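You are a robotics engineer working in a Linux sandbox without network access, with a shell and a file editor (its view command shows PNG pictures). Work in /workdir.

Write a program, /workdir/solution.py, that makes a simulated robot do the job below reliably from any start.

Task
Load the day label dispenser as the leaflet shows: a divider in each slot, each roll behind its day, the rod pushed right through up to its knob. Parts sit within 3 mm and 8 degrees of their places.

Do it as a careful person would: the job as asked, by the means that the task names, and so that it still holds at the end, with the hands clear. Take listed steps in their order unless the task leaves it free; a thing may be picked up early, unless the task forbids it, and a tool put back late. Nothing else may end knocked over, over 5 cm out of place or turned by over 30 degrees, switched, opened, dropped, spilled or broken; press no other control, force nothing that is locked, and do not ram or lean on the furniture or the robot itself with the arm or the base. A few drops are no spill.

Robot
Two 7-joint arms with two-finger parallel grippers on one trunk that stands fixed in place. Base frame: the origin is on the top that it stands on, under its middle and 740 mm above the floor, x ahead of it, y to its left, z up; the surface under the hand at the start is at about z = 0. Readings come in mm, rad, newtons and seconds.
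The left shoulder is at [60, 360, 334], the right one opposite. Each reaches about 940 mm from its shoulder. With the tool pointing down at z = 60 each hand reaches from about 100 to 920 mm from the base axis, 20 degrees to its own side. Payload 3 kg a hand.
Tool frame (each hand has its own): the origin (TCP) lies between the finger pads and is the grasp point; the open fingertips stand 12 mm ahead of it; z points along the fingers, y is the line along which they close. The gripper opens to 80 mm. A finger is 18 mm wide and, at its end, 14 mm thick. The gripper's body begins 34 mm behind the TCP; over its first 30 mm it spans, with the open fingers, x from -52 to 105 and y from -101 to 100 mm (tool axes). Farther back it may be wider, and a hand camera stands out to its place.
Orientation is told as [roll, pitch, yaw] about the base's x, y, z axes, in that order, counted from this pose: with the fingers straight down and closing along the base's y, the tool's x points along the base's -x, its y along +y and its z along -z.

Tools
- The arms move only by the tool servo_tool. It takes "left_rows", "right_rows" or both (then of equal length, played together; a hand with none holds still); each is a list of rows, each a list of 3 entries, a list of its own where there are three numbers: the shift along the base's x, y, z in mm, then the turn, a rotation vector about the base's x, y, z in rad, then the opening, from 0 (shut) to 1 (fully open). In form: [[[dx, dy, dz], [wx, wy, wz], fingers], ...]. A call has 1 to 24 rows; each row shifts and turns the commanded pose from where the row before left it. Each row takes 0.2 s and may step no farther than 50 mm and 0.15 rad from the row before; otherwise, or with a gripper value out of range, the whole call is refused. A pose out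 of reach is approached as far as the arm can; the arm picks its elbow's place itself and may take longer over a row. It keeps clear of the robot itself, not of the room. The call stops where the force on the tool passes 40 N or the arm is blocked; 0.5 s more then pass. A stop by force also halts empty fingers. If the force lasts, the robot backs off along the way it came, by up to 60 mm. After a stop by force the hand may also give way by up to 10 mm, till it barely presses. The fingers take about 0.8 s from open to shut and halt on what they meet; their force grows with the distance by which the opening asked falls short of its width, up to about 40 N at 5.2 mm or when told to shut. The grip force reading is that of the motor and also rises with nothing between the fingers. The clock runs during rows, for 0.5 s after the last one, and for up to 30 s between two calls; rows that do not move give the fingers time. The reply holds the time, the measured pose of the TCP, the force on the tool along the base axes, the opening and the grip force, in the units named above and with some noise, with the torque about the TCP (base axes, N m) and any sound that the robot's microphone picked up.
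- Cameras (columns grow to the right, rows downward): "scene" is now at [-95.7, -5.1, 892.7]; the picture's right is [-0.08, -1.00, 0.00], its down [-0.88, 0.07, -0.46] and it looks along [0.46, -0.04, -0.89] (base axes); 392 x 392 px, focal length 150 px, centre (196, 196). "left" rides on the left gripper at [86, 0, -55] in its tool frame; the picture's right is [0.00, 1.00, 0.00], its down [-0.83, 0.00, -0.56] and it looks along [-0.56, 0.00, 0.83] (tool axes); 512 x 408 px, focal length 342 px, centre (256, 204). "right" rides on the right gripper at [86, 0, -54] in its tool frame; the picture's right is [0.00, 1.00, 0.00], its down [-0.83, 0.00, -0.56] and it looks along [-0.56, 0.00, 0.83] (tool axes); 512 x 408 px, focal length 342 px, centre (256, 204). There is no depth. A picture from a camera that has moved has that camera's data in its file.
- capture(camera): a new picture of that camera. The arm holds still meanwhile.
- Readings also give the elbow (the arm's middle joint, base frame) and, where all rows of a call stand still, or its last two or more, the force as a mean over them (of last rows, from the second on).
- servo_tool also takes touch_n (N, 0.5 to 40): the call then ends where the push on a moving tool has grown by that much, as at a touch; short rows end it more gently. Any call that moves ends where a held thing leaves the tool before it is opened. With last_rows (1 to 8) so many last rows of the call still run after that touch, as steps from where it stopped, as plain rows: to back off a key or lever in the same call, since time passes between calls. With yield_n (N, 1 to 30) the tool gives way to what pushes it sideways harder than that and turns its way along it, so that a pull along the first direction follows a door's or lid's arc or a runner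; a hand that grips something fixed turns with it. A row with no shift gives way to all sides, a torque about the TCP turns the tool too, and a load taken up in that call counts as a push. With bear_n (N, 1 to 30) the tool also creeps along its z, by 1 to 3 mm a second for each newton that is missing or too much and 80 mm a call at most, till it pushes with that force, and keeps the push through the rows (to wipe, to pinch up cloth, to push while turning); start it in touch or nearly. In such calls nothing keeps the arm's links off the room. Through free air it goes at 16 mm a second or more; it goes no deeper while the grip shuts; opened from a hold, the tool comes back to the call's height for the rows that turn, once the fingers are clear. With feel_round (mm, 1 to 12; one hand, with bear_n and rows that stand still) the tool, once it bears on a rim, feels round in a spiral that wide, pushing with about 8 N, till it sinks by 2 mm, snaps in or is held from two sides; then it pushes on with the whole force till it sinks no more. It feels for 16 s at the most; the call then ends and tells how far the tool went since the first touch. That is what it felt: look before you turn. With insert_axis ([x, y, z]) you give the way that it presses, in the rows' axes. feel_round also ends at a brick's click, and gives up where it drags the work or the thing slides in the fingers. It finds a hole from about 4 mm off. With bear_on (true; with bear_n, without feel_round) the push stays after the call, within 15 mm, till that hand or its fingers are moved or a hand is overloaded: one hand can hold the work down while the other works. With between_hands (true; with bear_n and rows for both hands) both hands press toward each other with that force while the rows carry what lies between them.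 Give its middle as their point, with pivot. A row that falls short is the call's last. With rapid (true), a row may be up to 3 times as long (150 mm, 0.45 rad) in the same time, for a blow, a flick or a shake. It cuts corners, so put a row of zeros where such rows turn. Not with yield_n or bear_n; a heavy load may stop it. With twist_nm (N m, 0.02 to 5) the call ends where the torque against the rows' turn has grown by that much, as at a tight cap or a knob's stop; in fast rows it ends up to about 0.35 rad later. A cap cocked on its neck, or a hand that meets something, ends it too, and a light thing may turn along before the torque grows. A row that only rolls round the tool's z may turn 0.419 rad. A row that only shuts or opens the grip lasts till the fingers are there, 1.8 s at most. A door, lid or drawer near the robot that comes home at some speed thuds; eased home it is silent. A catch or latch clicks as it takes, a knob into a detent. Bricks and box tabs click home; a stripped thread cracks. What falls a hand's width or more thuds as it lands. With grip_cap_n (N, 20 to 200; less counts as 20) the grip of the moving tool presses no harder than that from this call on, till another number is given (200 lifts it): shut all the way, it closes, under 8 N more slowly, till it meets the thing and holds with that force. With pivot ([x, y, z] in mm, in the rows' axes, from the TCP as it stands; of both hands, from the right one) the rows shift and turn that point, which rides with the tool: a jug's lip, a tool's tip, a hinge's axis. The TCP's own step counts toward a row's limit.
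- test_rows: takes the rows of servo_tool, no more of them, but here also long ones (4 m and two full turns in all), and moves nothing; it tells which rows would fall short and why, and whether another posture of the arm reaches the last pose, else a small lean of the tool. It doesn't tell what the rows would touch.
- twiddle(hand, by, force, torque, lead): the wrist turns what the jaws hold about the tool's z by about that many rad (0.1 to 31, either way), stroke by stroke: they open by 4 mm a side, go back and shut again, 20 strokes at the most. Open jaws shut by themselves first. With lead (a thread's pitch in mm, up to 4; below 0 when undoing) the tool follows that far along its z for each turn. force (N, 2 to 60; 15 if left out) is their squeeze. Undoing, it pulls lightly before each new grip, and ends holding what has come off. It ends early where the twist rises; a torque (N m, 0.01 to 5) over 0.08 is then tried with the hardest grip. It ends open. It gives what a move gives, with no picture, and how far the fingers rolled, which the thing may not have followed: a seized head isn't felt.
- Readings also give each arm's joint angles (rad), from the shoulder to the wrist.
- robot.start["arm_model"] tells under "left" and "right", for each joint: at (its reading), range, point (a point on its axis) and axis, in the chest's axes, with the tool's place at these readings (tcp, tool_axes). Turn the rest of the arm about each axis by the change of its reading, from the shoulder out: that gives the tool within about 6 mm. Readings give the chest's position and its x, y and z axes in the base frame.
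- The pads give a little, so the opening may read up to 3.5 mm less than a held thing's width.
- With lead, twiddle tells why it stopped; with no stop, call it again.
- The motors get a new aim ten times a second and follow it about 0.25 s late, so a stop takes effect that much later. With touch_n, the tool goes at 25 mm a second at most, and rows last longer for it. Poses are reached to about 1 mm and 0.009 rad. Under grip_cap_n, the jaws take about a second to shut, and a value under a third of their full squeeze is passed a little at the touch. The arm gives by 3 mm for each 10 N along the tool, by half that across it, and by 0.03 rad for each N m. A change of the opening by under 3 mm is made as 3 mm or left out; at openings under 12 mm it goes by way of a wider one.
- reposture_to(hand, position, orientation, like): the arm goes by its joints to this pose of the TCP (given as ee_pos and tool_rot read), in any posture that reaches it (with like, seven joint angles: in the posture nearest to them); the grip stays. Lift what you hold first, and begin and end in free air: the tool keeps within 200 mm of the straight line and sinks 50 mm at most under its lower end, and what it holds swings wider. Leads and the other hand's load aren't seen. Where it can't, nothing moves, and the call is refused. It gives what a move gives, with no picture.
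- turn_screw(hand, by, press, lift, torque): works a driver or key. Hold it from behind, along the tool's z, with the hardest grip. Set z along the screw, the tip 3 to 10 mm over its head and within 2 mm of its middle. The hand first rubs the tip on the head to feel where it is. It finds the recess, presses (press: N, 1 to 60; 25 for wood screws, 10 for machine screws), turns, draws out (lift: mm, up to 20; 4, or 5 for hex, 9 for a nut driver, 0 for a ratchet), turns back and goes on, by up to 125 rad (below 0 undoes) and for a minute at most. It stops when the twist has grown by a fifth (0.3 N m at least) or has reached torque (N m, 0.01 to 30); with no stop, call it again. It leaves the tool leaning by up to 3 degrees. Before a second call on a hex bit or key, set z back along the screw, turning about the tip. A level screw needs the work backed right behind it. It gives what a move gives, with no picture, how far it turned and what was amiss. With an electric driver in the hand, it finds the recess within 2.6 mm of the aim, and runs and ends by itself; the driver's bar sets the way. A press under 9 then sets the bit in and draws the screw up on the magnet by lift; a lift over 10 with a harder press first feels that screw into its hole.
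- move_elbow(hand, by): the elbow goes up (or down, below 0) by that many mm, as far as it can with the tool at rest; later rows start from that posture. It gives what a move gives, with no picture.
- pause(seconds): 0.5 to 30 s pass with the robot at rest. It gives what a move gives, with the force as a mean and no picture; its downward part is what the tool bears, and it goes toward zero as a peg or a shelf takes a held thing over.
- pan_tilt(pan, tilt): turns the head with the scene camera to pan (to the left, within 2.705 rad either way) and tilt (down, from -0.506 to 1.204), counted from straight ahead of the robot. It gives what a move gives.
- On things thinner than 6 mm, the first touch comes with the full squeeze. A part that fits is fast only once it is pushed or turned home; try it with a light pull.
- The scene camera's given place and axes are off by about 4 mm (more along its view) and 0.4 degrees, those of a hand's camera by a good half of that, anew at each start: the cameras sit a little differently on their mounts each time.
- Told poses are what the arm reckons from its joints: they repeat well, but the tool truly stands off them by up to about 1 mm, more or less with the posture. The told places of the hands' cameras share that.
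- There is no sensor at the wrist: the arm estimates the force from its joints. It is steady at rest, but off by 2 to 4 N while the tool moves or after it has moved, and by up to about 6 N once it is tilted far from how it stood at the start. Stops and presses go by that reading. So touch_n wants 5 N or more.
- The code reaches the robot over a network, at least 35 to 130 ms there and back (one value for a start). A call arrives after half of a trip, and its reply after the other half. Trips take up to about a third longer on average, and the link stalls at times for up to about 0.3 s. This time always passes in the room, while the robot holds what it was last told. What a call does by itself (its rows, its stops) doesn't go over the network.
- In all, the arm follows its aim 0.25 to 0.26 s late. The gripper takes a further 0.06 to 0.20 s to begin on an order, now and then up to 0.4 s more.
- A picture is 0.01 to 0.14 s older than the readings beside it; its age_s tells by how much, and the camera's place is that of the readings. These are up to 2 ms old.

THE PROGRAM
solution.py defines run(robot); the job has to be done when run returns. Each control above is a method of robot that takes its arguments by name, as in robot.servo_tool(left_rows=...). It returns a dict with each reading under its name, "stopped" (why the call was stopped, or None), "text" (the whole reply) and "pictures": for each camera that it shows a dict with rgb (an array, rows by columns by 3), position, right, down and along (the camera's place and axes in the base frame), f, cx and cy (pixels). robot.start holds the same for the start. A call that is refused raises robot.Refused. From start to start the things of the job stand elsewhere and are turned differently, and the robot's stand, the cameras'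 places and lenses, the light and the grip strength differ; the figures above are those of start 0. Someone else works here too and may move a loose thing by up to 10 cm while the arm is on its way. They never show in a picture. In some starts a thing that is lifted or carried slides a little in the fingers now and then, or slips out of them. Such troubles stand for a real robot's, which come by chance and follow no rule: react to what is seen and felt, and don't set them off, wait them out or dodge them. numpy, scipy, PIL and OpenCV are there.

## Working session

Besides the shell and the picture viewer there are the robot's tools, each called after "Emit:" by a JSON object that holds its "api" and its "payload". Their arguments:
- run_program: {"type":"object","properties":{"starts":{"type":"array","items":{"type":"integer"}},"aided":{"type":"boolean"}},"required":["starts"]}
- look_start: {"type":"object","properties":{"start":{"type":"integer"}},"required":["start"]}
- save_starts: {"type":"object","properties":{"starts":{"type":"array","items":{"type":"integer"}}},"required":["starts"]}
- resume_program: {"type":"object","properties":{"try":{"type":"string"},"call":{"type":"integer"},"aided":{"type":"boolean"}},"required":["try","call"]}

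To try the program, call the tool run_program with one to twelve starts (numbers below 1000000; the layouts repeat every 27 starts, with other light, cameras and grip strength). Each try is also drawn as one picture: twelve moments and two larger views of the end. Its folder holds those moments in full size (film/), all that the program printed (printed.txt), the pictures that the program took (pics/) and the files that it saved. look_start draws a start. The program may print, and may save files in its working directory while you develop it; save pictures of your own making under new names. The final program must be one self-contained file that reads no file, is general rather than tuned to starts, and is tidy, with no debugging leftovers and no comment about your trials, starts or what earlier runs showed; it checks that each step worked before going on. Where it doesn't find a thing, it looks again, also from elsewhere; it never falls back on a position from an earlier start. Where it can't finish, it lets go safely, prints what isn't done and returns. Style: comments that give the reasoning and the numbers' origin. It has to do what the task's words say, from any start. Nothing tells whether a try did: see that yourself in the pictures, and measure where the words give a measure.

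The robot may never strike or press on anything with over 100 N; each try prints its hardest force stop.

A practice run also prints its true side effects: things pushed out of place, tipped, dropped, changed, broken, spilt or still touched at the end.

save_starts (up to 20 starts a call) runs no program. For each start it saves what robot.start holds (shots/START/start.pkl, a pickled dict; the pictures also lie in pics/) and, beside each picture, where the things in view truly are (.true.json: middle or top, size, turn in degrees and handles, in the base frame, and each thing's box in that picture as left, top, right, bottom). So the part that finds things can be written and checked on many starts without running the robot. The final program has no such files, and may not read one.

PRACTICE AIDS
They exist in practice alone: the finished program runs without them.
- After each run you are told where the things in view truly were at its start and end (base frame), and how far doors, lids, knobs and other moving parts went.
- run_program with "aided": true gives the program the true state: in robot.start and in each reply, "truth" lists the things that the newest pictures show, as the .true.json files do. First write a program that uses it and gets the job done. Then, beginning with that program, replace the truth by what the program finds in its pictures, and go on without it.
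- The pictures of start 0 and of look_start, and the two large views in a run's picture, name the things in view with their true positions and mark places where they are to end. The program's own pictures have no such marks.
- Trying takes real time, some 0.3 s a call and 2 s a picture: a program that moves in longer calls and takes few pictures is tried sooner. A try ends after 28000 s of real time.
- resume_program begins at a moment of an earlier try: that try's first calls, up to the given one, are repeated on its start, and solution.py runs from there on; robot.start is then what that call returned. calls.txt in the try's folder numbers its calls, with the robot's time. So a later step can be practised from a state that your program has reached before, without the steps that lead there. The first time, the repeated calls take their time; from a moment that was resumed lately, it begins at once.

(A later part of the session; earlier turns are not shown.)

```bash
cd /workdir && for s in 124 111 113; do echo == $s; awk '/knob/{f=1} f' runs/031_start$s/log.txt | grep "bay\|TRUE.*label roll" | cut -c1-90 | awk '/bay/{print} /TRUE/{printf "%s %s%s%s%s; ", substr($4,1,3),$7,$8" ",$9" ",$10}' ; echo; done; grep -B12 "take left tread" runs/031_start124/log.txt | cut -c1-200 | tail -9
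```

```text
== 124
[411 479s] bay 0 <[-1.19  0.67  0.  ] [0.   0.   0.06]> 0.62 -2.00 True
[413 480s] bay 1 <[-0.62 -1.65  0.  ] [ 0.    0.   -0.03]> 0.86 0.38 True
[423 496s] bay 1 <[-0.48 -0.36  0.  ] [0.   0.   0.01]> 0.81 0.50 True
[425 498s] bay 2 <[0.95 0.12 0.  ] [0.   0.   0.27]> 0.76 2.38 True
[435 515s] bay 2 <[-1.71  1.03  0.  ] [0.   0.   0.09]> 0.65 -2.38 True
[445 532s] bay 2 <[-1.71 -0.62  0.  ] [0.   0.   0.29]> 0.70 -2.50 True
[447 533s] bay 3 <[0.94 0.98 0.  ] [0.   0.   0.26]> 0.76 2.38 True
[457 549s] bay 3 <[ 1.17 -0.03  0.  ] [0.   0.   0.08]> 0.81 2.25 True
[467 566s] bay 3 <[1.35 0.02 0.  ] [0.   0.   0.01]> 0.83 2.38 True
[469 567s] bay 4 <[1.12 2.28 0.  ] [0.   0.   0.25]> 0.80 2.50 True
[479 584s] bay 4 <[-1.12 -0.71  0.  ] [ 0.    0.   -0.08]> 0.73 0.25 True
[481 585s] bay 5 <[1.34 2.42 0.  ] [0.   0.   0.09]> 0.74 2.50 True
[491 602s] bay 5 <[-0.34  0.18  0.  ] [0.   0.   0.04]> 0.75 0.62 True
[493 603s] bay 6 <[-0.56  0.4   0.  ] [0.   0.   0.27]> 0.55 1.50 True
mon [-2.799.8 45. ]; tue [-0.565.6 45. ]; wed [-3.231.7 45. ]; thu [1.1 -0.5 45.; fri [-0.6 -33.5 45.; sat [-0.3 -65.5 45.; sun [1. -98.7 45.; 
== 111
[397 479s] bay 0 <[0.84 0.57 0.  ] [0.   0.   0.13]> 0.79 2.50 True
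[407 496s] bay 0 <[1.23 0.53 0.  ] [0.   0.   0.11]> 0.90 2.62 True
[417 513s] bay 0 <[-0.74 -0.35  0.  ] [ 0.    0.   -0.02]> 0.89 0.62 True
[419 514s] bay 1 <[-0.78 -1.75  0.  ] [ 0.    0.   -0.06]> 0.84 0.25 True
[429 531s] bay 1 <[0.34 0.17 0.  ] [0.   0.   0.15]> 0.70 -0.88 True
[431 532s] bay 2 <[1.08 0.07 0.  ] [0.   0.   0.07]> 0.91 2.38 True
[441 550s] bay 2 <[ 1.14 -0.    0.  ] [0.   0.   0.05]> 0.90 2.38 True
[451 566s] bay 2 <[-1.57 -0.56  0.  ] [0.   0.   0.63]> 0.89 -0.38 True
[453 568s] bay 3 <[ 1.28 -0.03  0.  ] [ 0.  0. -0.]> 0.85 2.38 True
[463 584s] bay 3 <[ 0.07 -0.    0.  ] [ 0.    0.   -0.01]> 0.80 -1.25 True
[465 585s] bay 4 <[ 1.13 -0.24  0.  ] [0.   0.   0.07]> 0.82 2.62 True
[475 602s] bay 4 <[-0.13 -0.37  0.  ] [0.   0.   0.17]> 0.84 1.12 True
[477 604s] bay 5 <[-1.2   1.51  0.  ] [0.   0.   0.03]> 0.67 -2.25 True
[487 621s] bay 5 <[-0.31  0.34  0.  ] [ 0.    0.   -0.22]> 0.71 0.12 True
[489 622s] bay 6 <[ 1.43 -0.81  0.  ] [0.   0.   0.14]> 0.74 2.75 True
[499 639s] bay 6 <[2.45 1.04 0.  ] [0.   0.   0.11]> 0.59 -2.38 True
[509 656s] bay 6 <[ 1.11 -0.07  0.  ] [0.   0.   0.15]> 0.74 2.62 True
mon [-0.298.1 45. ]; tue [-2.166.1 45. ]; wed [-1.632.3 45. ]; thu [-2.9-0.9 45. ]; fri [0.2 -33.5 45.; sat [-0.8 -65.7 45.; sun [2. -99.2 45.; 
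== 113
[427 474s] bay 0 <[0.4  0.43 0.  ] [0.   0.   0.22]> 0.70 2.25 True
[437 490s] bay 0 <[ 0.94 -0.62  0.  ] [0.  0.  0.2]> 0.89 2.25 True
[447 507s] bay 0 <[ 1.06 -0.57  0.  ] [0.  0.  0.2]> 0.91 2.12 True
[449 508s] bay 1 <[0.67 0.24 0.  ] [0.   0.   0.42]> 0.85 1.75 True
[451 509s] bay 2 <[0.77 1.27 0.  ] [ 0.    0.   -1.06]> 0.82 2.00 True
[461 526s] bay 2 <[ 1.08 -0.03  0.  ] [ 0.    0.   -0.14]> 0.88 2.00 True
[463 528s] bay 3 <[0.75 0.35 0.  ] [ 0.    0.   -0.14]> 0.68 2.50 True
[473 544s] bay 3 <[1.31 0.3  0.  ] [0.   0.   0.38]> 0.75 2.50 True
[483 560s] bay 3 <[ 1.01 -1.68  0.  ] [0.  0.  0.2]> 0.84 1.88 True
[485 562s] bay 4 <[1.2  2.12 0.  ] [0.   0.   0.02]> 0.90 2.25 True
[495 578s] bay 4 <[0.32 0.53 0.  ] [ 0.    0.   -0.24]> 0.85 1.38 True
[497 579s] bay 5 <[-1.45  0.    0.  ] [ 0.    0.   -0.19]> 0.62 -0.75 True
[499 580s] bay 6 <[1.16 0.3  0.  ] [0.   0.   0.18]> 0.61 2.62 True
[509 597s] bay 6 <[1.47 0.15 0.  ] [0.   0.   0.11]> 0.62 2.62 True
[519 613s] bay 6 <[0.85 0.14 0.  ] [0.   0.   0.04]> 0.59 1.88 True
mon [1.2 98.9 45.; tue [1.5 66.9 45.; wed [1.8 32.8 45.; thu [2.2 -1.2 45.; fri [1.4 -32.4 45.; sat [-0.3 -65.6 45.; sun [2. -98.5 45.; 
[173 196s] take left faces <[370.92 197.87  52.77] [   0.11 -149.94    0.03]> 7.46
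[175 200s] felt 1.10
[181 206s] dispenser <[382.04 -82.71  -0.7 ] [0.   0.   2.93]> 1.00
[181 206s] held <[-3.17  0.93 -0.14] [0. 0. 0.]> 0.85
[183 209s] roll in 0 0.10 1.12
[187 212s] dispenser <[382.82 -82.63  -0.92] [0.   0.   2.96]> 1.00
[187 212s] bay 0 <[0.62 0.63 0.  ] [ 0.    0.   -0.17]> 0.58 -2.00 True
[196 219s] inspect Tuesday roll <[233.79 185.69  32.05] [  0.     0.   179.95]> 0.96
[197 219s] take left tread <[235.09 185.69  36.88] [ 119.2  -119.29  -15.77]> 6.27
```

```bash
cd /workdir; wc dev/p*.py; cat dev/p1_vision.py
```

```text
  516  3385 25127 dev/p1_vision.py
  198  1233  9601 dev/p2_hand.py
  694  4531 37164 dev/p3_job.py
   80   596  4608 dev/p9_debug.py
   13    43   701 dev/pk.py
 1501  9788 77201 total
import contextlib
import itertools

import cv2
import numpy as np
from scipy.optimize import least_squares
from scipy.spatial import ConvexHull
from scipy.spatial.transform import Rotation

# ---------------------------------------------------------------- the parts
# Lengths are in mm and were measured in calibrated hand-camera pictures.
# Dispenser frame: origin on the counter under the middle of the rod's line,
# X to the back, Y toward Monday, Z up. Dividers and rolls have their origin in
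# their hole and y along it; the rod has its origin at its tip, y toward it.
DAYS = ("Monday", "Tuesday", "Wednesday", "Thursday", "Friday", "Saturday", "Sunday")
COLOURS = np.array([(30, 70, 170), (215, 185, 25), (175, 35, 35), (100, 60, 40),
                    (35, 115, 50), (205, 100, 25)], float)  # Monday to Saturday; Sunday is black
PITCH = 33.0                                      # from one day's bay to the next
LABEL_HALF = 15.1                                 # half the width of a day's patch on the front
LABEL_EDGES = ((-60.34, 12.76), (-41.79, 29.60))  # (X, Z) of its lower and upper edge
SLOT_RIM = 31.0                                   # height of the slots' mouths
DIVIDER_SEAT = 46.0                               # height of a seated divider's hole
DIVIDER_FOOT = 41.0                               # from its hole down to its lower edge
DIVIDER_HALF = 33.0                               # half its width; the slot is 1.3 longer than the divider
ROLL_SEAT = 45.0                                  # height of a seated roll's axis
ROLL_RADIUS, ROLL_HALF = 26.5, 13.0
WALL = 122.0                                      # |Y| of the end walls' outer faces
HOLE = 45.5                                       # height of the rod's holes in them
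SHAFT, SHAFT_RADIUS = 256.0, 4.5                  # from the rod's tip to its knob
KNOB, KNOB_RADIUS = 26.0, 12.0
TRAY = 4.0                                        # a tray's floor over the counter

X, Y, Z = np.eye(3)


def unit(v):
    return v / np.maximum(np.linalg.norm(v, axis=-1, keepdims=True), 1e-9)


def turn(vector):
    return Rotation.from_rotvec(vector).as_matrix()


class Pose:
    """A place and three axes (the columns of R)."""

    def __init__(self, p=(0, 0, 0), R=np.eye(3)):
        self.p, self.R = np.array(p, float), np.array(R, float)

    def __call__(self, points):
        return np.asarray(points, float) @ self.R.T + self.p

    def __matmul__(self, other):
        return Pose(self(other.p), self.R @ other.R)

    def inverse(self):
        return Pose(-self.p @ self.R, self.R.T)

    def shifted(self, by):
        return Pose(self.p + by, self.R)

    def nudged(self, six):
        """Shifted and turned in its own axes."""
        return self @ Pose(six[:3], turn(six[3:6]))

    @property
    def yaw(self):
        return np.arctan2(-self.R[0, 1], self.R[1, 1])


def upright(p, yaw):
    return Pose(p, turn(Z * yaw))


# A shape tells, for an eye at a given place in the part's frame, the convex
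# pieces whose outlines show. Each comes with the way (in RGB) in which the
# picture changes from outside to inside, or with None where that isn't known.
LIGHTER = unit(np.ones(3))
TINTS = unit(COLOURS - COLOURS.mean(1, keepdims=True))


def ring(radius, count=32):
    angles = np.arange(count) * 2 * np.pi / count
    return radius * np.c_[np.cos(angles), np.sin(angles)]


def prism(outline, y0, y1):
    return np.array([(x, y, z) for y in (y0, y1) for x, z in outline])


def label_shape(eye):
    return [(prism(LABEL_EDGES, (3 - k) * PITCH - LABEL_HALF, (3 - k) * PITCH + LABEL_HALF), TINTS[k])
            for k in range(6)]


# A 66 x 26 foot with square corners that tapers to an arc of radius 23 round the hole; 3 thick.
DIVIDER = prism(np.r_[ring(23.0)[:17], [(s * DIVIDER_HALF, z) for s in (-1, 1) for z in (-15, -DIVIDER_FOOT)]],
                -1.5, 1.5)


def divider_shape(eye):
    return [(DIVIDER, LIGHTER)]


def seated_divider_shape(eye):
    return [(DIVIDER[DIVIDER[:, 2] > -DIVIDER_FOOT], LIGHTER)]  # its foot is hidden in the slot


def roll_shape(day):
    def shape(eye):
        # The colour ends 1.5 short of a side, at a white margin, unless the coloured side itself shows.
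        ends = [s * (ROLL_HALF if s * eye[1] > 2 * ROLL_HALF else ROLL_HALF - 1.5) for s in (-1, 1)]
        return [(prism(ring(ROLL_RADIUS), *ends), TINTS[day] if day < 6 else -LIGHTER)]
    return shape


ROD_KNOB = prism(ring(KNOB_RADIUS, 16), -SHAFT - KNOB, -SHAFT)
ROD_SHAFT = np.r_[prism(ring(SHAFT_RADIUS, 16), -SHAFT, -5), prism(ring(1.5, 8), -5, 0)]


def rod_shape(eye):
    return [(ROD_KNOB, TINTS[2]), (ROD_SHAFT, None)]  # the steel mirrors whatever is around it


# The dispenser as an obstacle: its base and its two end walls.
DISPENSER = [prism([(-62, 0), (-62, 12), (-41, SLOT_RIM), (45, SLOT_RIM), (45, 0)], -130, 130)] + [
    prism([(s * x, z) for s in (-1, 1) for x, z in ((36, SLOT_RIM), (22, 56), (10, 66))], side * 114, side * WALL)
    for side in (-1, 1)]

# The leaflet stands like a tent along the back of the work place, 265 high, and tips or slides at a touch.
LEAFLET = prism([(497, 0), (590, 270), (600, 270)], -330, 250)

# A finger's dark pad, with its rounded tip, in the tool's frame when the gripper is fully open.
PAD = [(-9.3, -5.2), (9.3, -5.2)] + [(x + 4.2 * np.sign(x + 1e-6), z + 7) for x, z in ring(5.0, 24)[:13]]
PADS = [prism(PAD, s * 40.4, s * 49.1) for s in (-1, 1)]


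# ---------------------------------------------------------------- seeing
FINGER_ROW = 280  # the fingers hide picture rows beyond this one


class View:
    """A hand camera's picture, with its colour cast and exposure taken out."""

    def __init__(self, picture, mount=Pose()):
        u, _, v = np.linalg.svd(np.array([picture[k] for k in ("right", "down", "along")]).T)
        self.told = Pose(picture["position"], u @ v)
        self.camera = self.told @ mount
        self.f, self.centre = picture["f"], np.array([picture["cx"], picture["cy"]]) - 0.5
        rgb = cv2.GaussianBlur(picture["rgb"].astype(np.float32), (0, 0), 0.7)
        self.size = np.array(rgb.shape[1::-1])
        pixels = rgb[::4, ::4].reshape(-1, 3) + 1
        grey = pixels.mean(1)
        # Counter and trays are grey and fill most of any picture.
        cast = np.median((pixels / grey[:, None])[(grey > np.percentile(grey, 30)) & (grey < 245)], axis=0)
        self.rgb = (rgb / cast * 200 / np.percentile(grey, 95)).astype(np.float32)
        self.grey = self.rgb.mean(2)
        self.tint = self.rgb - self.grey[:, :, None]
        self.strength = np.linalg.norm(self.tint, axis=2)

    def project(self, points):
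        q = self.camera.inverse()(points)
        return self.centre + self.f * q[..., :2] / np.maximum(q[..., 2:], 1.0)

    def at_height(self, pixels, z):
        """Where the sight lines through these pixels pass the height z."""
        camera, pixels = self.camera, np.asarray(pixels, float)
        rays = np.concatenate([(pixels - self.centre) / self.f, np.ones_like(pixels[..., :1])], -1) @ camera.R.T
        return camera.p + rays * (z - camera.p[2]) / np.minimum(rays[..., 2:], -0.05)

    def shows(self, pixels, margin=4, rows=FINGER_ROW):
        return ((pixels > margin) & (pixels < np.minimum(self.size - 1 - margin, (np.inf, rows)))).all(-1)

    def sample(self, pixels):
        pixels = np.asarray(pixels, np.float32)
        return cv2.remap(self.rgb, pixels[..., 0], pixels[..., 1], cv2.INTER_LINEAR, borderMode=cv2.BORDER_REPLICATE)

    def steps(self, pixels, inward, ways, reach):
        """Offset and height of the clearest colour step across each outline point."""
        s = np.arange(-reach - 1, reach + 1.01, 0.5)
        line = pixels[:, None] + s[:, None] * inward[:, None]
        along = inward[:, None, ::-1] * (1, -1)
        profile = sum(self.sample(line + side * along) for side in (-1, 0, 1)) / 3
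        change = profile[:, 2:] - profile[:, :-2]
        rise = np.where(ways.any(1)[:, None], (change * ways[:, None]).sum(2), np.linalg.norm(change, axis=2))
        peaks = rise[:, 1:-1] * ((rise[:, 1:-1] >= rise[:, :-2]) & (rise[:, 1:-1] >= rise[:, 2:]))
        k = np.argmax(peaks / (1 + (s[2:-2] / reach) ** 2), axis=1)  # of two like steps the nearer is meant
        a, b, c = (rise[np.arange(len(k)), k + d] for d in (0, 1, 2))
        offset = s[2:-2][k] + 0.5 * np.clip(0.5 * (a - c) / np.minimum(a - 2 * b + c, -1e-6), -1, 1)
        return offset, peaks[np.arange(len(k)), k]

    def outline(self, shape, pose, rows=FINGER_ROW):
        """Points every 3 pixels on the shape's outline: in the part, in the picture, inward, and their colour way."""
        found = []
        for corners, way in shape(pose.inverse()(self.camera.p)):
            depth = self.camera.inverse()(pose(corners))[:, 2]
            if depth.min() < 10:
                continue
            pixels = self.project(pose(corners))
            a = ConvexHull(pixels, qhull_options="QJ").vertices
            b = np.roll(a, -1)
            length = np.linalg.norm(pixels[b] - pixels[a], axis=1)
            ends = np.cumsum(length)
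            marks = np.arange(1.5, ends[-1], max(3.0, ends[-1] / 600))
            side = np.searchsorted(ends, marks)
            a, b, t = a[side], b[side], 1 - (ends[side] - marks) / length[side]
            t = t * depth[a] / (t * depth[a] + (1 - t) * depth[b])  # even steps in the picture, not in the part
            points = corners[a] + t[:, None] * (corners[b] - corners[a])
            inward = unit(pixels[b] - pixels[a])[:, ::-1] * (-1, 1)
            ways = np.tile(np.zeros(3) if way is None else way, (len(t), 1))
            found.append(np.c_[points, self.project(pose(points)), inward, ways])
        found = np.concatenate(found + [np.zeros((0, 10))])
        return np.split(found[self.shows(found[:, 3:5], rows=rows)], (3, 5, 7), axis=1)


def grid(*spans):
    """All combinations of values; each span is (largest value either way, step)."""
    axes = [np.arange(-reach, reach + 1e-9, step) for reach, step in spans]
    return np.stack(np.meshgrid(*axes), -1).reshape(-1, len(spans))


def search(view, shape, pose, shifts, rows=FINGER_ROW):
    """The pose, moved by that one of the shifts (in its own axes) at which the shape's outline shows best."""
    points, _, inward, ways = view.outline(shape, pose, rows)
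    if not len(points):
        return pose
    pixels = view.project(pose(points + shifts[:, None]))
    rise = ((view.sample(pixels + 2 * inward) - view.sample(pixels - 2 * inward)) * ways).sum(2)
    # The root keeps a short, bright stretch from outweighing a long, faint one.
    return pose @ Pose(shifts[np.sqrt(np.maximum(rise, 0)).mean(1).argmax()])


def fit(views, shape, pose, spread, reaches=(6, 4, 2, 2), rows=FINGER_ROW):
    """Moves a shape until its outline lies on the edges in the pictures.

    spread tells how far it may be off (mm and rad in its own axes; 0 holds it),
    reaches how many pixels away edges are sought in each round.
    Gives the pose and the share of the outline that lies on an edge.
    """
    spread = np.array(spread, float)
    free, x, share = spread > 0, np.zeros(6), 0.0

    def misses(values, seen):
        x[free] = values * spread[free]
        now = pose.nudged(x)
        return np.concatenate([((view.project(now(points)) - pixels) * inward).sum(1)
                               for view, points, pixels, inward in seen] + [0.5 * values])

    for reach in reaches:
        seen, total = [], 0
        for view in views:
            points, pixels, inward, ways = view.outline(shape, pose.nudged(x), rows)
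            total += len(points)
            if len(points):
                offset, height = view.steps(pixels, inward, ways, reach)
                clear = height > 4  # twice the grain of a noisy camera
                seen.append((view, points[clear], (pixels + offset[:, None] * inward)[clear], inward[clear]))
        if sum(len(points) for _, points, _, _ in seen) < 15:
            return pose, 0.0
        result = least_squares(misses, x[free] / spread[free], args=(seen,), loss="soft_l1", f_scale=0.5, max_nfev=12)
        share = np.sum(np.abs(misses(result.x, seen)[:-free.sum()]) < 1.0) / total
    return pose.nudged(x), share


def find_mount(view, lens):
    """How the camera sits against its told place, from where the open fingers show; None if they don't.

    lens is the told camera in the tool's frame. The camera's tilt can't be told from
    a shift here, but at 0.003 rad it is worth 0.3 mm at the distances that matter.
    """
    def shape(eye):
        return [(lens.inverse()(pad), -LIGHTER) for pad in PADS]

    pose = search(view, shape, view.told, grid((7.5, 0.75), (7.5, 0.75), (13.5, 1.5)), np.inf)
    pose, share = fit([view], shape, pose, (3, 3, 5, 0, 0, 0.005), (3, 2, 2), np.inf)
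    return pose.inverse() @ view.told if share > 0.6 else None


def disc(width):
    return cv2.getStructuringElement(cv2.MORPH_ELLIPSE, (width, width))


def filled(view, hull):
    return cv2.fillConvexPoly(np.zeros(view.grey.shape, np.uint8), hull.astype(np.int32), 1) > 0


def blobs(view, mask, z, areas, gap=0.0, solid=0.0):
    """Outlines (pixels) of the patches of a mask whose area, if they lie at height z, is within areas (mm^2).

    Gaps of up to gap mm within a patch are bridged.
    """
    mask = mask[:FINGER_ROW].astype(np.uint8)
    width = int(gap * view.f / (view.camera.p[2] - z)) | 1
    mask = cv2.morphologyEx(mask, cv2.MORPH_CLOSE, disc(width))
    found = []
    for contour in cv2.findContours(mask, cv2.RETR_LIST, cv2.CHAIN_APPROX_SIMPLE)[0]:
        if cv2.contourArea(contour, oriented=True) > 0:  # a hole's outline runs the other way round
            continue
        hull = cv2.convexHull(contour)[:, 0].astype(float)
        if cv2.contourArea(contour) < solid * cv2.contourArea(hull.astype(np.float32)):
            continue
        if len(hull) > 2 and areas[0] < cv2.contourArea(view.at_height(hull, z)[:, :2].astype(np.float32)) < areas[1]:
            found.append(hull)
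    return found


def day_of(view, hull):
    """The day whose colour a blob has. Hue decides, as it stays the same where a colour blurs into white or grey."""
    inside = filled(view, hull)
    strength = np.percentile(view.strength[inside], 70)  # the rest may be print, margins or core
    day = int(np.argmax(TINTS @ np.median(view.tint[inside & (view.strength >= strength)], axis=0)))
    if strength < 16:
        return 6
    return (5 if strength > 70 else 3) if day in (3, 5) else day  # brown is a weak orange: 40 against 120


def day_blobs(view, day, z, areas, gap):
    """The blobs of a day's colour. How far a colour bleeds hangs on the camera, so several cuts are tried."""
    if day == 6:
        masks = [(view.grey < level) & (view.strength < 20) for level in (50, 75, 110)]
    else:
        hue = np.isin((view.tint @ TINTS.T).argmax(2), (3, 5) if day in (3, 5) else day)
        masks = [hue & (view.strength > level) for level in (16, 32, 56)]
    return [hull for mask in masks for hull in blobs(view, mask, z, areas, gap) if day_of(view, hull) == day]


def middle(hull):
    return np.array(cv2.minAreaRect(hull.astype(np.float32))[0])


def match_blobs(sightings, shape, pose, spread):
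    """Moves a shape until it spans its blob in each (view, blob) in 24 directions. Gives the pose and the miss in mm."""
    directions, spread = ring(1.0, 24), np.array(spread, float)
    free, x = spread > 0, np.zeros(6)
    spans = [(view, shape(pose.inverse()(view.camera.p))[0][0], (hull @ directions.T).max(0) + 0.5)
             for view, hull in sightings]

    def misses(values):
        x[free] = values * spread[free]
        now = pose.nudged(x)
        return np.concatenate([(view.project(now(corners)) @ directions.T).max(0) - span
                               for view, corners, span in spans] + [0.3 * values])

    result = least_squares(misses, np.zeros(free.sum()), loss="soft_l1", max_nfev=25, ftol=1e-3)
    view = sightings[0][0]
    miss = np.abs(misses(result.x)[:-free.sum()]).mean() * np.linalg.norm(pose.p - view.camera.p) / view.f
    return pose.nudged(x), miss


def find_dispenser(view):
    """The dispenser's pose from the row of day patches on its front, or None."""
    x, z = np.mean(LABEL_EDGES, axis=0)
    patches = [(day, view.at_height(middle(hull), z)) for day in range(6)
               for hull in day_blobs(view, day, z, (200, 1100), gap=0)]  # one is 30 x 25
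    best, best_share = None, 0.6
    for day, a in patches:
        for other, b in patches:
            if 2 <= other - day <= 3 and abs(np.linalg.norm(a - b) - (other - day) * PITCH) < 6:
                R = turn(Z * np.arctan2(b[0] - a[0], a[1] - b[1]))
                guess = Pose(a - R @ (x, (3 - day) * PITCH, z), R)
                if best is None or np.linalg.norm(guess.p - best.p) > 8:
                    pose, share = fit([view], label_shape, guess, (5, 5, 5, 0, 0, 0.1))
                    if share > best_share and abs(pose.p[2]) < 15:
                        best, best_share = pose, share
    return best


FLAT = turn(X * np.pi / 2)      # lays a divider or roll on its side
FLIP = Pose(R=turn(Z * np.pi))  # swaps its two like faces


class Part:
    """How to find a divider or a roll, be it standing, lying or leaning."""

    def guesses(self, view, hull):
        """Standing and lying poses for a blob, each with the spread that keeps it so."""
        for yaw in np.arange(4) * np.pi / 4:
            yield upright(view.at_height(middle(hull), TRAY + self.foot), yaw), (30, 30, 0, 0, 0, 1)
        for yaw in self.lying_yaws:
            lying = Pose(view.at_height(middle(hull), TRAY + self.thickness / 2), turn(Z * yaw) @ FLAT)
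            yield lying, (30, 0, 30, 0, 1, 0)

    def find(self, view, hulls=None):
        """(miss in mm, pose, blob) for what may be such a part: the likeliest first, and one for each place."""
        found = []
        for hull in self.blobs(view) if hulls is None else hulls:
            pose, miss = min((match_blobs([(view, hull)], self.shape, *guess) for guess in self.guesses(view, hull)),
                             key=lambda match: match[1])
            found.append((miss, pose, hull))
        found.sort(key=lambda match: match[0])
        return [match for k, match in enumerate(found)
                if all(np.linalg.norm(middle(match[2]) - middle(better[2])) > 10 for better in found[:k])]

    def measure(self, views, near):
        """The pose of the part near a point, from two close pictures, and the share of its outline that shows."""
        sightings = []
        for view in views:
            hulls = [hull for hull in self.blobs(view)
                     if cv2.pointPolygonTest(hull.astype(np.float32), view.project(near), True) > -25]
            sightings += [(view, hull) for _, _, hull in self.find(view, hulls)[:1]]
        if not sightings:
            return None, 0.0
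        spread = np.array([1, 1, 1, 0.03, 0.03 * (self.spins == 1), 0.03])
        matches = [match_blobs(sightings, self.shape, guess, 20 * spread) for guess, _ in self.guesses(*sightings[0])]
        matches.sort(key=lambda match: match[1])
        pose, share = max((fit(views, self.shape, guess, 3 * spread, (4, 3, 2, 2)) for guess, _ in matches[:3]),
                          key=lambda result: result[1])
        # A part that leans somewhere gives poor blobs, so the fit is begun again from all round the best so far.
        for jolt in np.random.default_rng(0).normal(size=(60, 6)) * spread * (4, 4, 6, 6, 9, 4):
            if share > 0.66:
                break
            other, other_share = fit(views, self.shape, pose.nudged(jolt), 4 * spread, (10, 6, 4, 3, 2, 2))
            if other_share > share and np.linalg.norm((other.p - near)[:2]) < 25:
                pose, share = other, other_share
        # What stands or lies within a few degrees of square most likely does so exactly.
        axis = pose.R[:, 1]
        if abs(axis[2]) < 0.07 and (self.spins > 1 or pose.R[2, 2] > 0.997):
            square = fit(views, self.shape, upright(pose.p, pose.yaw), (3, 3, 3, 0, 0, 0.1), (3, 2, 2))
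        elif abs(axis[2]) > 0.99:
            level = Pose(pose.p, turn(np.cross(axis, Z * np.sign(axis[2]))) @ pose.R)
            square = fit(views, self.shape, level, spread * (3, 3, 3, 0, 3, 0), (3, 2, 2))
        else:
            return pose, share
        return square if square[1] > share - 0.08 else (pose, share)


class Divider(Part):
    name, thickness, foot, across = "divider", 3.0, DIVIDER_FOOT, 2 * DIVIDER_HALF
    spins, lying_yaws = 1, np.arange(6) * np.pi / 3
    corners, shape = DIVIDER, staticmethod(divider_shape)

    def blobs(self, view):
        # Their tray shows at 40 to 75 and their shaded side at 100 or more. On the counter they are
        # only some 20 lighter, so there a divider is sought as a smooth patch with an edge all round.
        masks = [view.grey > level for level in (85, 110, 140, 185)]
        smooth = cv2.GaussianBlur(view.grey, (0, 0), 1.0)
        slope = np.hypot(*np.gradient(smooth))
        for level in (1.0, 1.5, 2.5, 4.0):
            _, patches = cv2.connectedComponents(cv2.erode(((slope < level) & (smooth > 100)).astype(np.uint8), None))
            masks += [cv2.dilate((patches == k).astype(np.uint8), disc(7))  # the edge itself is given back
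                      for k in 1 + np.flatnonzero(np.bincount(patches.ravel())[1:] > 400)]
        return [hull for mask in masks for hull in blobs(view, mask, 25, (100, 4800), solid=0.7)]


class Roll(Part):
    thickness, foot, across = 2 * ROLL_HALF, ROLL_RADIUS, 2 * ROLL_RADIUS
    spins, lying_yaws = 24, (0.0,)
    corners = prism(ring(ROLL_RADIUS), -ROLL_HALF, ROLL_HALF)

    def __init__(self, day):
        self.day, self.name, self.shape = day, f"{DAYS[day]} roll", roll_shape(day)

    def fills(self, view, hull):
        """Whether a patch looks like this roll. An empty bay is as black as Sunday, but has no light print or core."""
        inner = filled(view, 0.65 * hull + 0.35 * middle(hull))
        return day_of(view, hull) == self.day and (self.day < 6 or np.mean(view.grey[inner] > 110) > 0.03)

    def blobs(self, view):
        return [hull for hull in day_blobs(view, self.day, 35, (600, 3800), gap=7) if self.fills(view, hull)]


def tread_middle(view, bay):
    """How far back of its bay's middle a roll lies, seen from above; None if no roll shows.

    The white gaps between its labels can pass for its outline, so its ends are sought from outside:
    its colour, or Sunday's white margins, outshine the dark dispenser there.
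    """
    steps = np.arange(-32, 32.1, 0.25)
    across = unit(np.cross(Y, bay.inverse()(view.camera.p)))
    points = steps[:, None, None] * across + np.arange(-12.5, 12.6, 0.5)[:, None] * Y
    shine = view.sample(view.project(bay(points))).max((1, 2))
    tread = steps[shine > max(shine[0], shine[-1]) + 30]
    return (tread[0] + tread[-1]) / 2 if len(tread) and abs(np.ptp(tread) - 2 * ROLL_RADIUS - 2) < 2.5 else None


def best_shaft(views, starts, ends):
    """Of the lines from starts to ends, the index of the one that shows both edges of the shaft best, and how well."""
    starts, ends = np.broadcast_arrays(starts, ends)
    points = starts[:, None] + np.linspace(0.03, 0.95, 30)[:, None] * (ends - starts)[:, None]
    score = 0
    for view in views:
        side = unit(np.cross((ends - starts)[:, None], points - view.camera.p))
        steps = []
        for sign in (-1, 1):
            outer, inner = (view.project(points + sign * side * (SHAFT_RADIUS + d)) for d in (1.5, -1.5))
            steps.append(np.abs(view.sample(outer) - view.sample(inner)).mean(2) * view.shows(outer))
        # The root keeps a short, bright stretch from outweighing a long, faint one.
        score = score + np.sqrt(np.minimum(*steps)).mean(1) / len(views)
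    return score.argmax(), score.max()


def rod_pose(knob_end, tip):
    along = unit(tip - knob_end)
    across = unit(np.cross(along, Z))
    return Pose(knob_end + SHAFT * along, np.c_[across, along, np.cross(across, along)])


def rod_from_knob(views, knob, yaws, tilts):
    """The rod's pose among the given directions from the knob's middle, and how well its shaft shows."""
    yaw, tilt = (a.ravel() for a in np.meshgrid(yaws, tilts))
    along = np.c_[-np.sin(yaw) * np.cos(tilt), np.cos(yaw) * np.cos(tilt), np.sin(tilt)]
    starts, ends = knob + along * KNOB / 2, knob + along * (KNOB / 2 + SHAFT)
    best, score = best_shaft(views, starts, ends)
    return rod_pose(starts[best], ends[best]), score


def knob_blobs(view):
    return day_blobs(view, 2, 18, (300, 1300), gap=3)  # it is as red as Wednesday, and 24 x 26


def meeting_point(views, pixels):
    """The point nearest to the sight lines through one pixel of each view."""
    eyes = [view.camera.p for view in views]
    rays = [unit(view.at_height(pixel, 0) - eye) for view, pixel, eye in zip(views, pixels, eyes)]
    across = [np.eye(3) - np.outer(ray, ray) for ray in rays]
    return np.linalg.solve(sum(across), sum(a @ eye for a, eye in zip(across, eyes)))
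```

```bash
cd /workdir; cat dev/p2_hand.py; cat dev/p9_debug.py; cat dev/build.sh dev/e_q.py dev/ed.py
```

```text
# ---------------------------------------------------------------- moving
DOWN = np.diag([-1.0, 1.0, -1.0])  # the tool's axes with the fingers straight down
OPEN = 80.0
LEAN = 0.55  # leaning out this far, a hand reaches close to its shoulder and its camera looks straight down
TRAVEL = 135.0  # from this height a carried part passes 10 over the highest thing on the counter, a seated roll


class Trouble(Exception):
    """A step went wrong; it is worth looking again and starting the step over."""


class Slipped(Trouble):
    pass


class Bumped(Trouble):
    pass


def tool(p, pitch=0.0, yaw=0.0, roll=0.0):
    return Pose(p, turn(Z * yaw) @ turn(Y * pitch) @ turn(X * roll) @ DOWN)


def spin_between(a, b):
    return Rotation.from_matrix(b.R @ a.R.T).as_rotvec()


def skin(corners):
    """Points some 5 mm apart on the surface of a convex body."""
    spans = [np.linspace(low, high, int((high - low) / 5) + 2) for low, high in zip(corners.min(0), corners.max(0))]
    points = np.stack(np.meshgrid(*spans), -1).reshape(-1, 3)
    planes = ConvexHull(corners).equations
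    outside = (points @ planes[:, :3].T + planes[:, 3]).max(1)
    return np.r_[corners, points[(outside < 0.1) & (outside > -4)]]


def clearance(pose, opening, points):
    """How many mm a hand at this pose stays clear of the points and of the counter with its trays."""
    # Boxes in the tool's frame, each from one corner to the other: palm, body, camera and wrist; then the fingers.
    body = [((-20, -101, -50), (20, 101, -34)), ((-32, -101, -105), (32, 101, -50)),
            ((32, -22, -88), (110, 22, -45)), ((-52, -52, -200), (52, 52, -105))]
    fingers = [((-9, side * opening / 2, back), (9, side * (opening / 2 + thickness), front)) for side in (-1, 1)
               for thickness, back, front in ((14, -8, 12), (21, -20, -8), (27, -34, -20))]
    boxes = np.array(body + fingers)
    centres, halves = boxes.mean(1), np.abs(boxes[:, 1] - boxes[:, 0]) / 2
    gaps = (np.abs(pose.inverse()(points)[:, None] - centres) - halves).max(2)
    heights = pose(centres)[:, 2] - halves @ np.abs(pose.R[2])
    # The body has to stay over the trays' rims; the fingertips may come down on the counter, as they go by feel.
    return min(gaps.min(initial=np.inf), heights[:len(body)].min() - 20, heights[len(body):].min() + 8)


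class Hand:
    def __init__(self, robot, name, readings):
        self.robot, self.name, self.readings = robot, name, readings
        self.side = 1 if name == "left" else -1
        self.shoulder = np.array([60.0, 360.0 * self.side, 334.0])
        self.aim, self.opening = self.pose, OPEN
        view = View(robot.start["pictures"][name])
        self.lens = self.pose.inverse() @ view.told
        self.mount = find_mount(view, self.lens)
        self.held = None  # the held part's pose in the tool's frame
        self.grip, self.held_width = None, 0.0

    @property
    def pose(self):
        rotation = Rotation.from_euler("xyz", self.readings[self.name + "_tool_rot"]).as_matrix()
        return Pose(self.readings[self.name + "_ee_pos"], rotation @ DOWN)

    @property
    def width(self):
        return self.readings[self.name + "_gripper_width"]

    def rows(self, poses):
        return {self.name + "_rows": [[(b.p - a.p).tolist(), spin_between(a, b).tolist(), self.opening / OPEN]
                                      for a, b in zip([self.aim] + list(poses), poses)]}

    def heading(self, pose):
        """The pose as place, lean (a rotation vector) and yaw. The yaw is counted within the wrist's range,
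        whose middle lies 45 degrees inward of the direction in which the arm points."""
        axis = np.cross(-Z, pose.R[:, 2])
        lean = unit(axis) * np.arctan2(np.linalg.norm(axis), -pose.R[2, 2])
        centre = np.arctan2(*(pose.p - self.shoulder)[1::-1]) - self.side * np.pi / 4
        yaw = centre + (Pose(R=turn(-lean) @ pose.R).yaw - centre + np.pi) % (2 * np.pi) - np.pi
        return np.r_[pose.p, lean, yaw]

    def path(self, poses, step, angle):
        """Steps of at most step mm and angle rad through the poses, turning the way round that the wrist can."""
        path, start = [], self.heading(self.aim)
        for pose in poses:
            change = self.heading(pose) - start
            if abs(change[6]) > 5.8:  # more than the wrist's whole range: a small turn across the count's seam
                change[6] -= np.sign(change[6]) * 2 * np.pi
            count = int(max(np.linalg.norm(change[:3]) / step, (np.linalg.norm(change[3:6]) + abs(change[6])) / angle)) + 1
            for mark in start + np.arange(1, count + 1)[:, None] / count * change:
                path.append(Pose(mark[:3], turn(mark[3:6]) @ turn(Z * mark[6]) @ DOWN))
            start = mark
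        return path

    def reaches(self, *poses):
        """Only the ends of rows are tested, so the way is cut into as many as one call takes."""
        paths = (self.path(poses, step, step / 200) for step in (60, 90, 130, 200, 400, 4000))
        try:
            rows = self.rows(next(path for path in paths if len(path) <= 24))
            return "every row is in reach" in self.robot.test_rows(**rows)["text"]
        except self.robot.Refused:
            return False

    def play(self, poses, step, **limits):
        """Moves through the poses in rows of at most step mm. Tells whether it got to the last."""
        path = self.path(poses, step, 0.14)
        for first in range(0, len(path), 24):
            part = path[first:first + 24]
            self.readings.update(self.robot.servo_tool(**self.rows(part), **limits))
            stopped = self.readings["stopped"] or ""
            # A row that is out of reach ends the call without a word, so the pose has to tell.
            arrived = (not stopped and np.linalg.norm(self.pose.p - part[-1].p) < 5
                       and np.linalg.norm(spin_between(self.pose, part[-1])) < 0.06)
            self.aim = part[-1] if arrived else self.pose
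            if self.held is not None and ("left the tool" in stopped or self.width < self.held_width / 2):
                self.held = None
                raise Slipped("the part slipped out of the fingers")
            if not arrived:
                return False
        return True

    def go(self, *poses, step=45.0, rest=0):
        """A move through free air; rest adds rows that stand still, in which the arm settles."""
        way = [self.aim] + self.path(poses, step, 0.14)
        if self.play(poses + poses[-1:] * rest, step):
            return
        if not self.readings["stopped"]:
            raise Trouble(f"the {self.name} hand didn't get where it was sent")
        # Only the way it came is known to be free.
        passed = np.argmin([np.linalg.norm(pose.p - self.aim.p) for pose in way])
        self.play(way[:passed][:-4:-1], step)
        raise Bumped(f"the {self.name} hand ran into something")

    def feel(self, pose, force=10.0, slack=2.0, tries=5):
        """Moves gently until it touches. Gives the distance that is left.

        The force reading jumps by some newtons as the arm starts and stops,
        so a touch counts only once a second try gets no farther.
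        """
        left = np.inf
        for _ in range(tries):
            arrived = self.play((pose,), 5.0, touch_n=force)
            before, left = left, np.linalg.norm(self.pose.p - pose.p)
            if arrived or left < slack or before - left < 1.0:
                break
        return left

    def open(self, opening):
        self.held, self.opening = None, opening
        self.play((self.aim,), 1.0)

    def grasp(self, part, thickness):
        """Shuts the fingers on a part and checks by their opening that they have it."""
        self.open(0.0)
        if not max(thickness - 3.5, 1.2) < self.width < thickness + 2:  # the pads give by up to 3.5
            return False
        self.held, self.held_width = self.pose.inverse() @ part, self.width
        return True

    def holding_at(self, part):
        """The tool pose that puts the held part at this pose."""
        return part @ self.held.inverse()

    def above(self, pose, z=TRAVEL):
        """The pose raised to a height, and moved outward if the wrist would come within 295 of the shoulder's axis."""
        outward = (pose((0, 0, -210)) - self.shoulder) * (1, 1, 0)
        return pose.shifted(Z * max(z - pose.p[2], 0) + unit(outward) * np.clip(295 - np.linalg.norm(outward), 0, 50))

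    def rise(self, z=TRAVEL):
        if self.aim.p[2] < z - 5:
            self.go(self.aim.shifted(Z * min(z - self.aim.p[2], 40)), self.above(self.aim, z), step=30)

    def eye_at(self, place, pitch=LEAN, yaw=0.0, roll=0.0):
        """The tool pose that puts the camera at this place."""
        return tool(place, pitch, yaw, roll) @ Pose(-self.lens.p)

    def eye_on(self, target, distance, pitch=LEAN, yaw=0.0, roll=0.0):
        """The tool pose from which the target shows in the middle of what the fingers leave free."""
        sight = tool(target, pitch, yaw, roll).R @ self.lens.R @ unit(np.array([0, -0.15, 1]))
        return self.eye_at(target - distance * sight, pitch, yaw, roll)

    def look(self):
        view = View(self.robot.capture(camera=self.name)["pictures"][self.name], self.mount or Pose())
        view.tool = view.told @ self.lens.inverse()
        return view

    def look_from(self, *poses):
        self.go(*poses, rest=1)
        view = self.look()
        if np.linalg.norm(view.tool.p - self.aim.p) > 2:  # more than the arm's lag: the count of rows is off
            self.aim = view.tool
        return view


# ======== development only
import pickle, time, traceback
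np.set_printoptions(suppress=True, linewidth=200, precision=2)
DBG = {'truth': None, 'n': 0, 'file': open('log.txt', 'w'), 't': 0}
def fmt(a):
    if isinstance(a, Pose): return '<%s %s>' % (np.round(a.p, 2), np.round(np.degrees(Rotation.from_matrix(a.R).as_rotvec()), 2))
    if isinstance(a, (float, np.floating)): return '%.2f' % a
    if isinstance(a, np.ndarray): return np.array2string(a, precision=4)
    return str(a)
def log(*a):
    DBG['file'].write('[%d %.0fs] ' % (DBG['n'], DBG['t']) + ' '.join(fmt(x) for x in a) + '\n'); DBG['file'].flush()
_look = Hand.look
def look(self):
    v = _look(self)
    e = v.tool.p - self.aim.p; w = spin_between(self.aim, v.tool)
    if np.linalg.norm(e) > OFF or np.linalg.norm(w) > OFF / 100: log('   off', self.name, np.round(e, 1), np.round(w, 3))
    pickle.dump({'told': (v.told.p, v.told.R), 'mount': ((self.mount or Pose()).p, (self.mount or Pose()).R), 'hand': self.name, 'pic': DBG['pic'], 'truth': DBG['truth'],
                 'tool': (v.tool.p, v.tool.R), 'held': None if self.held is None else (self.held.p, self.held.R)}, open('v%03d.pkl' % DBG['n'], 'wb'))
    return v
Hand.look = look
class Spy:
    def __init__(s, robot):
        s.r = robot; s.start = dict(robot.start); s.Refused = robot.Refused
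        s.start['pictures'] = dict(s.start.get('pictures') or {})
        for h in ('left', 'right'):
            if h not in s.start['pictures']: s.start['pictures'][h] = s.capture(camera=h)['pictures'][h]
        if 'left_ee_pos' not in s.start: s.start.update(s.pause(seconds=0.5))
    def __getattr__(s, name):
        def call(**kw):
            r = getattr(s.r, name)(**kw); DBG['n'] += 1
            if 'truth' in r: DBG['truth'] = r['truth']
            DBG['t'] = r.get('time_s', DBG['t'])
            if 'left_elbow' in r: DBG['arms'] = [np.array(r[h + k]) for h in ('left', 'right') for k in ('_ee_pos', '_elbow', '_joint angles')]
            if name == 'capture': DBG['pic'] = r['pictures'][kw['camera']]
            elif name == 'test_rows':
                if 'every row is in reach' not in r['text']: log('   test', r['text'][:150].replace('\n', ' '), *(DBG.get('arms', ()) if 'other arm' in r['text'] else ()))
            else:
                extra = [l[:90] for l in r['text'].split('\n') if not l.startswith(('left', 'right', 'chest', 'head', 'time', 'stops so far'))]
                h = 'left' if 'left_rows' in kw or kw.get('hand') == 'left' else 'right'
                if extra: log('   !', extra, r[h + '_force'], r[h + '_ee_pos'])
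            return r
        return call
SKIP = (); OFF = 0.0
def report():
    T = DBG['truth'] or []
    D = [t for t in T if t['name'] == 'day label dispenser']
    if not D: return
    P = upright(np.array(D[0]['centre']) * (1, 1, 0), np.radians(D[0]['yaw'] + 90)) @ Pose((8.9, 0, 0))
    for t in T:
        if 'tray' not in t['name'] and 'leaflet' not in t['name']: log('  TRUE', t['name'], np.round(P.inverse()(t['centre']), 1), t['yaw'] - D[0]['yaw'], t['tilt'])
_run = run
def run(robot):
    try: _run(Spy(robot))
    except Exception: log(traceback.format_exc()); raise
    finally: report()
# ---- practice only: let go of a carried part at a random moment
DROP = {'p': 0.0, 'span': (0.3, 8.5), 'at': None, 'rng': None, 'kinds': 'drx', 'max': 99, 'n': 0}
_grasp = Hand.grasp
def grasp(self, *a, **k):
    ok = _grasp(self, *a, **k); DROP['at'] = None
    kind = 'd' if self.width < 5 else 'x' if self.width < 12 else 'r' if self.width < 30 else 'o'
    if DROP['rng'] is None: DROP['rng'] = np.random.default_rng(int(abs(self.mount.p[0]) * 1e5) + DROP.get('seed', 0))
    if ok and kind in DROP['kinds'] and DROP['n'] < DROP['max'] and DROP['rng'].random() < DROP['p']:
        DROP['at'] = DBG['t'] + DROP['rng'].uniform(*DROP['span']); DROP['hand'] = self
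    return ok
Hand.grasp = grasp
def servo_tool(s, **kw):
    call = Spy.__getattr__(s, 'servo_tool'); h = DROP.get('hand')
    if DROP['at'] is not None and h.held is not None and h.name + '_rows' in kw:
        rows = kw[h.name + '_rows']; k = max(0, int((DROP['at'] - DBG['t']) / 0.2))
        if k < len(rows):
            DROP['at'] = None; DROP['n'] += 1
            rows = [list(r) for r in rows[:k + 2]]
            for r in rows[k:]: r[2] = (h.width + 12) / 80
            r = call(**{**kw, h.name + '_rows': rows + [[[0, 0, 0], [0, 0, 0], rows[-1][2]]] * 2}); log('INJECTED DROP at', np.array(r[h.name + '_ee_pos']))
            return call(**{h.name + '_rows': [[[0, 0, 0], [0, 0, 0], 0]]})
    return call(**kw)
Spy.servo_tool = servo_tool
#!/bin/sh
cd /workdir; cat dev/p1_vision.py dev/p2_hand.py dev/p3_job.py dev/p9_debug.py $1 > solution.py; python -m pyflakes solution.py 2>/dev/null; python -c "import ast;ast.parse(open('solution.py').read())"
OFF = 2.0
def sub(f, old, new):
    s=open(f).read(); assert s.count(old)==1,(f,old,s.count(old)); open(f,'w').write(s.replace(old,new))
def between(f, a, b, new):
    s=open(f).read(); assert s.count(a)==1,(a,s.count(a)); i=s.index(a); j=s.index(b,i); open(f,'w').write(s[:i]+new+s[j:])
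```

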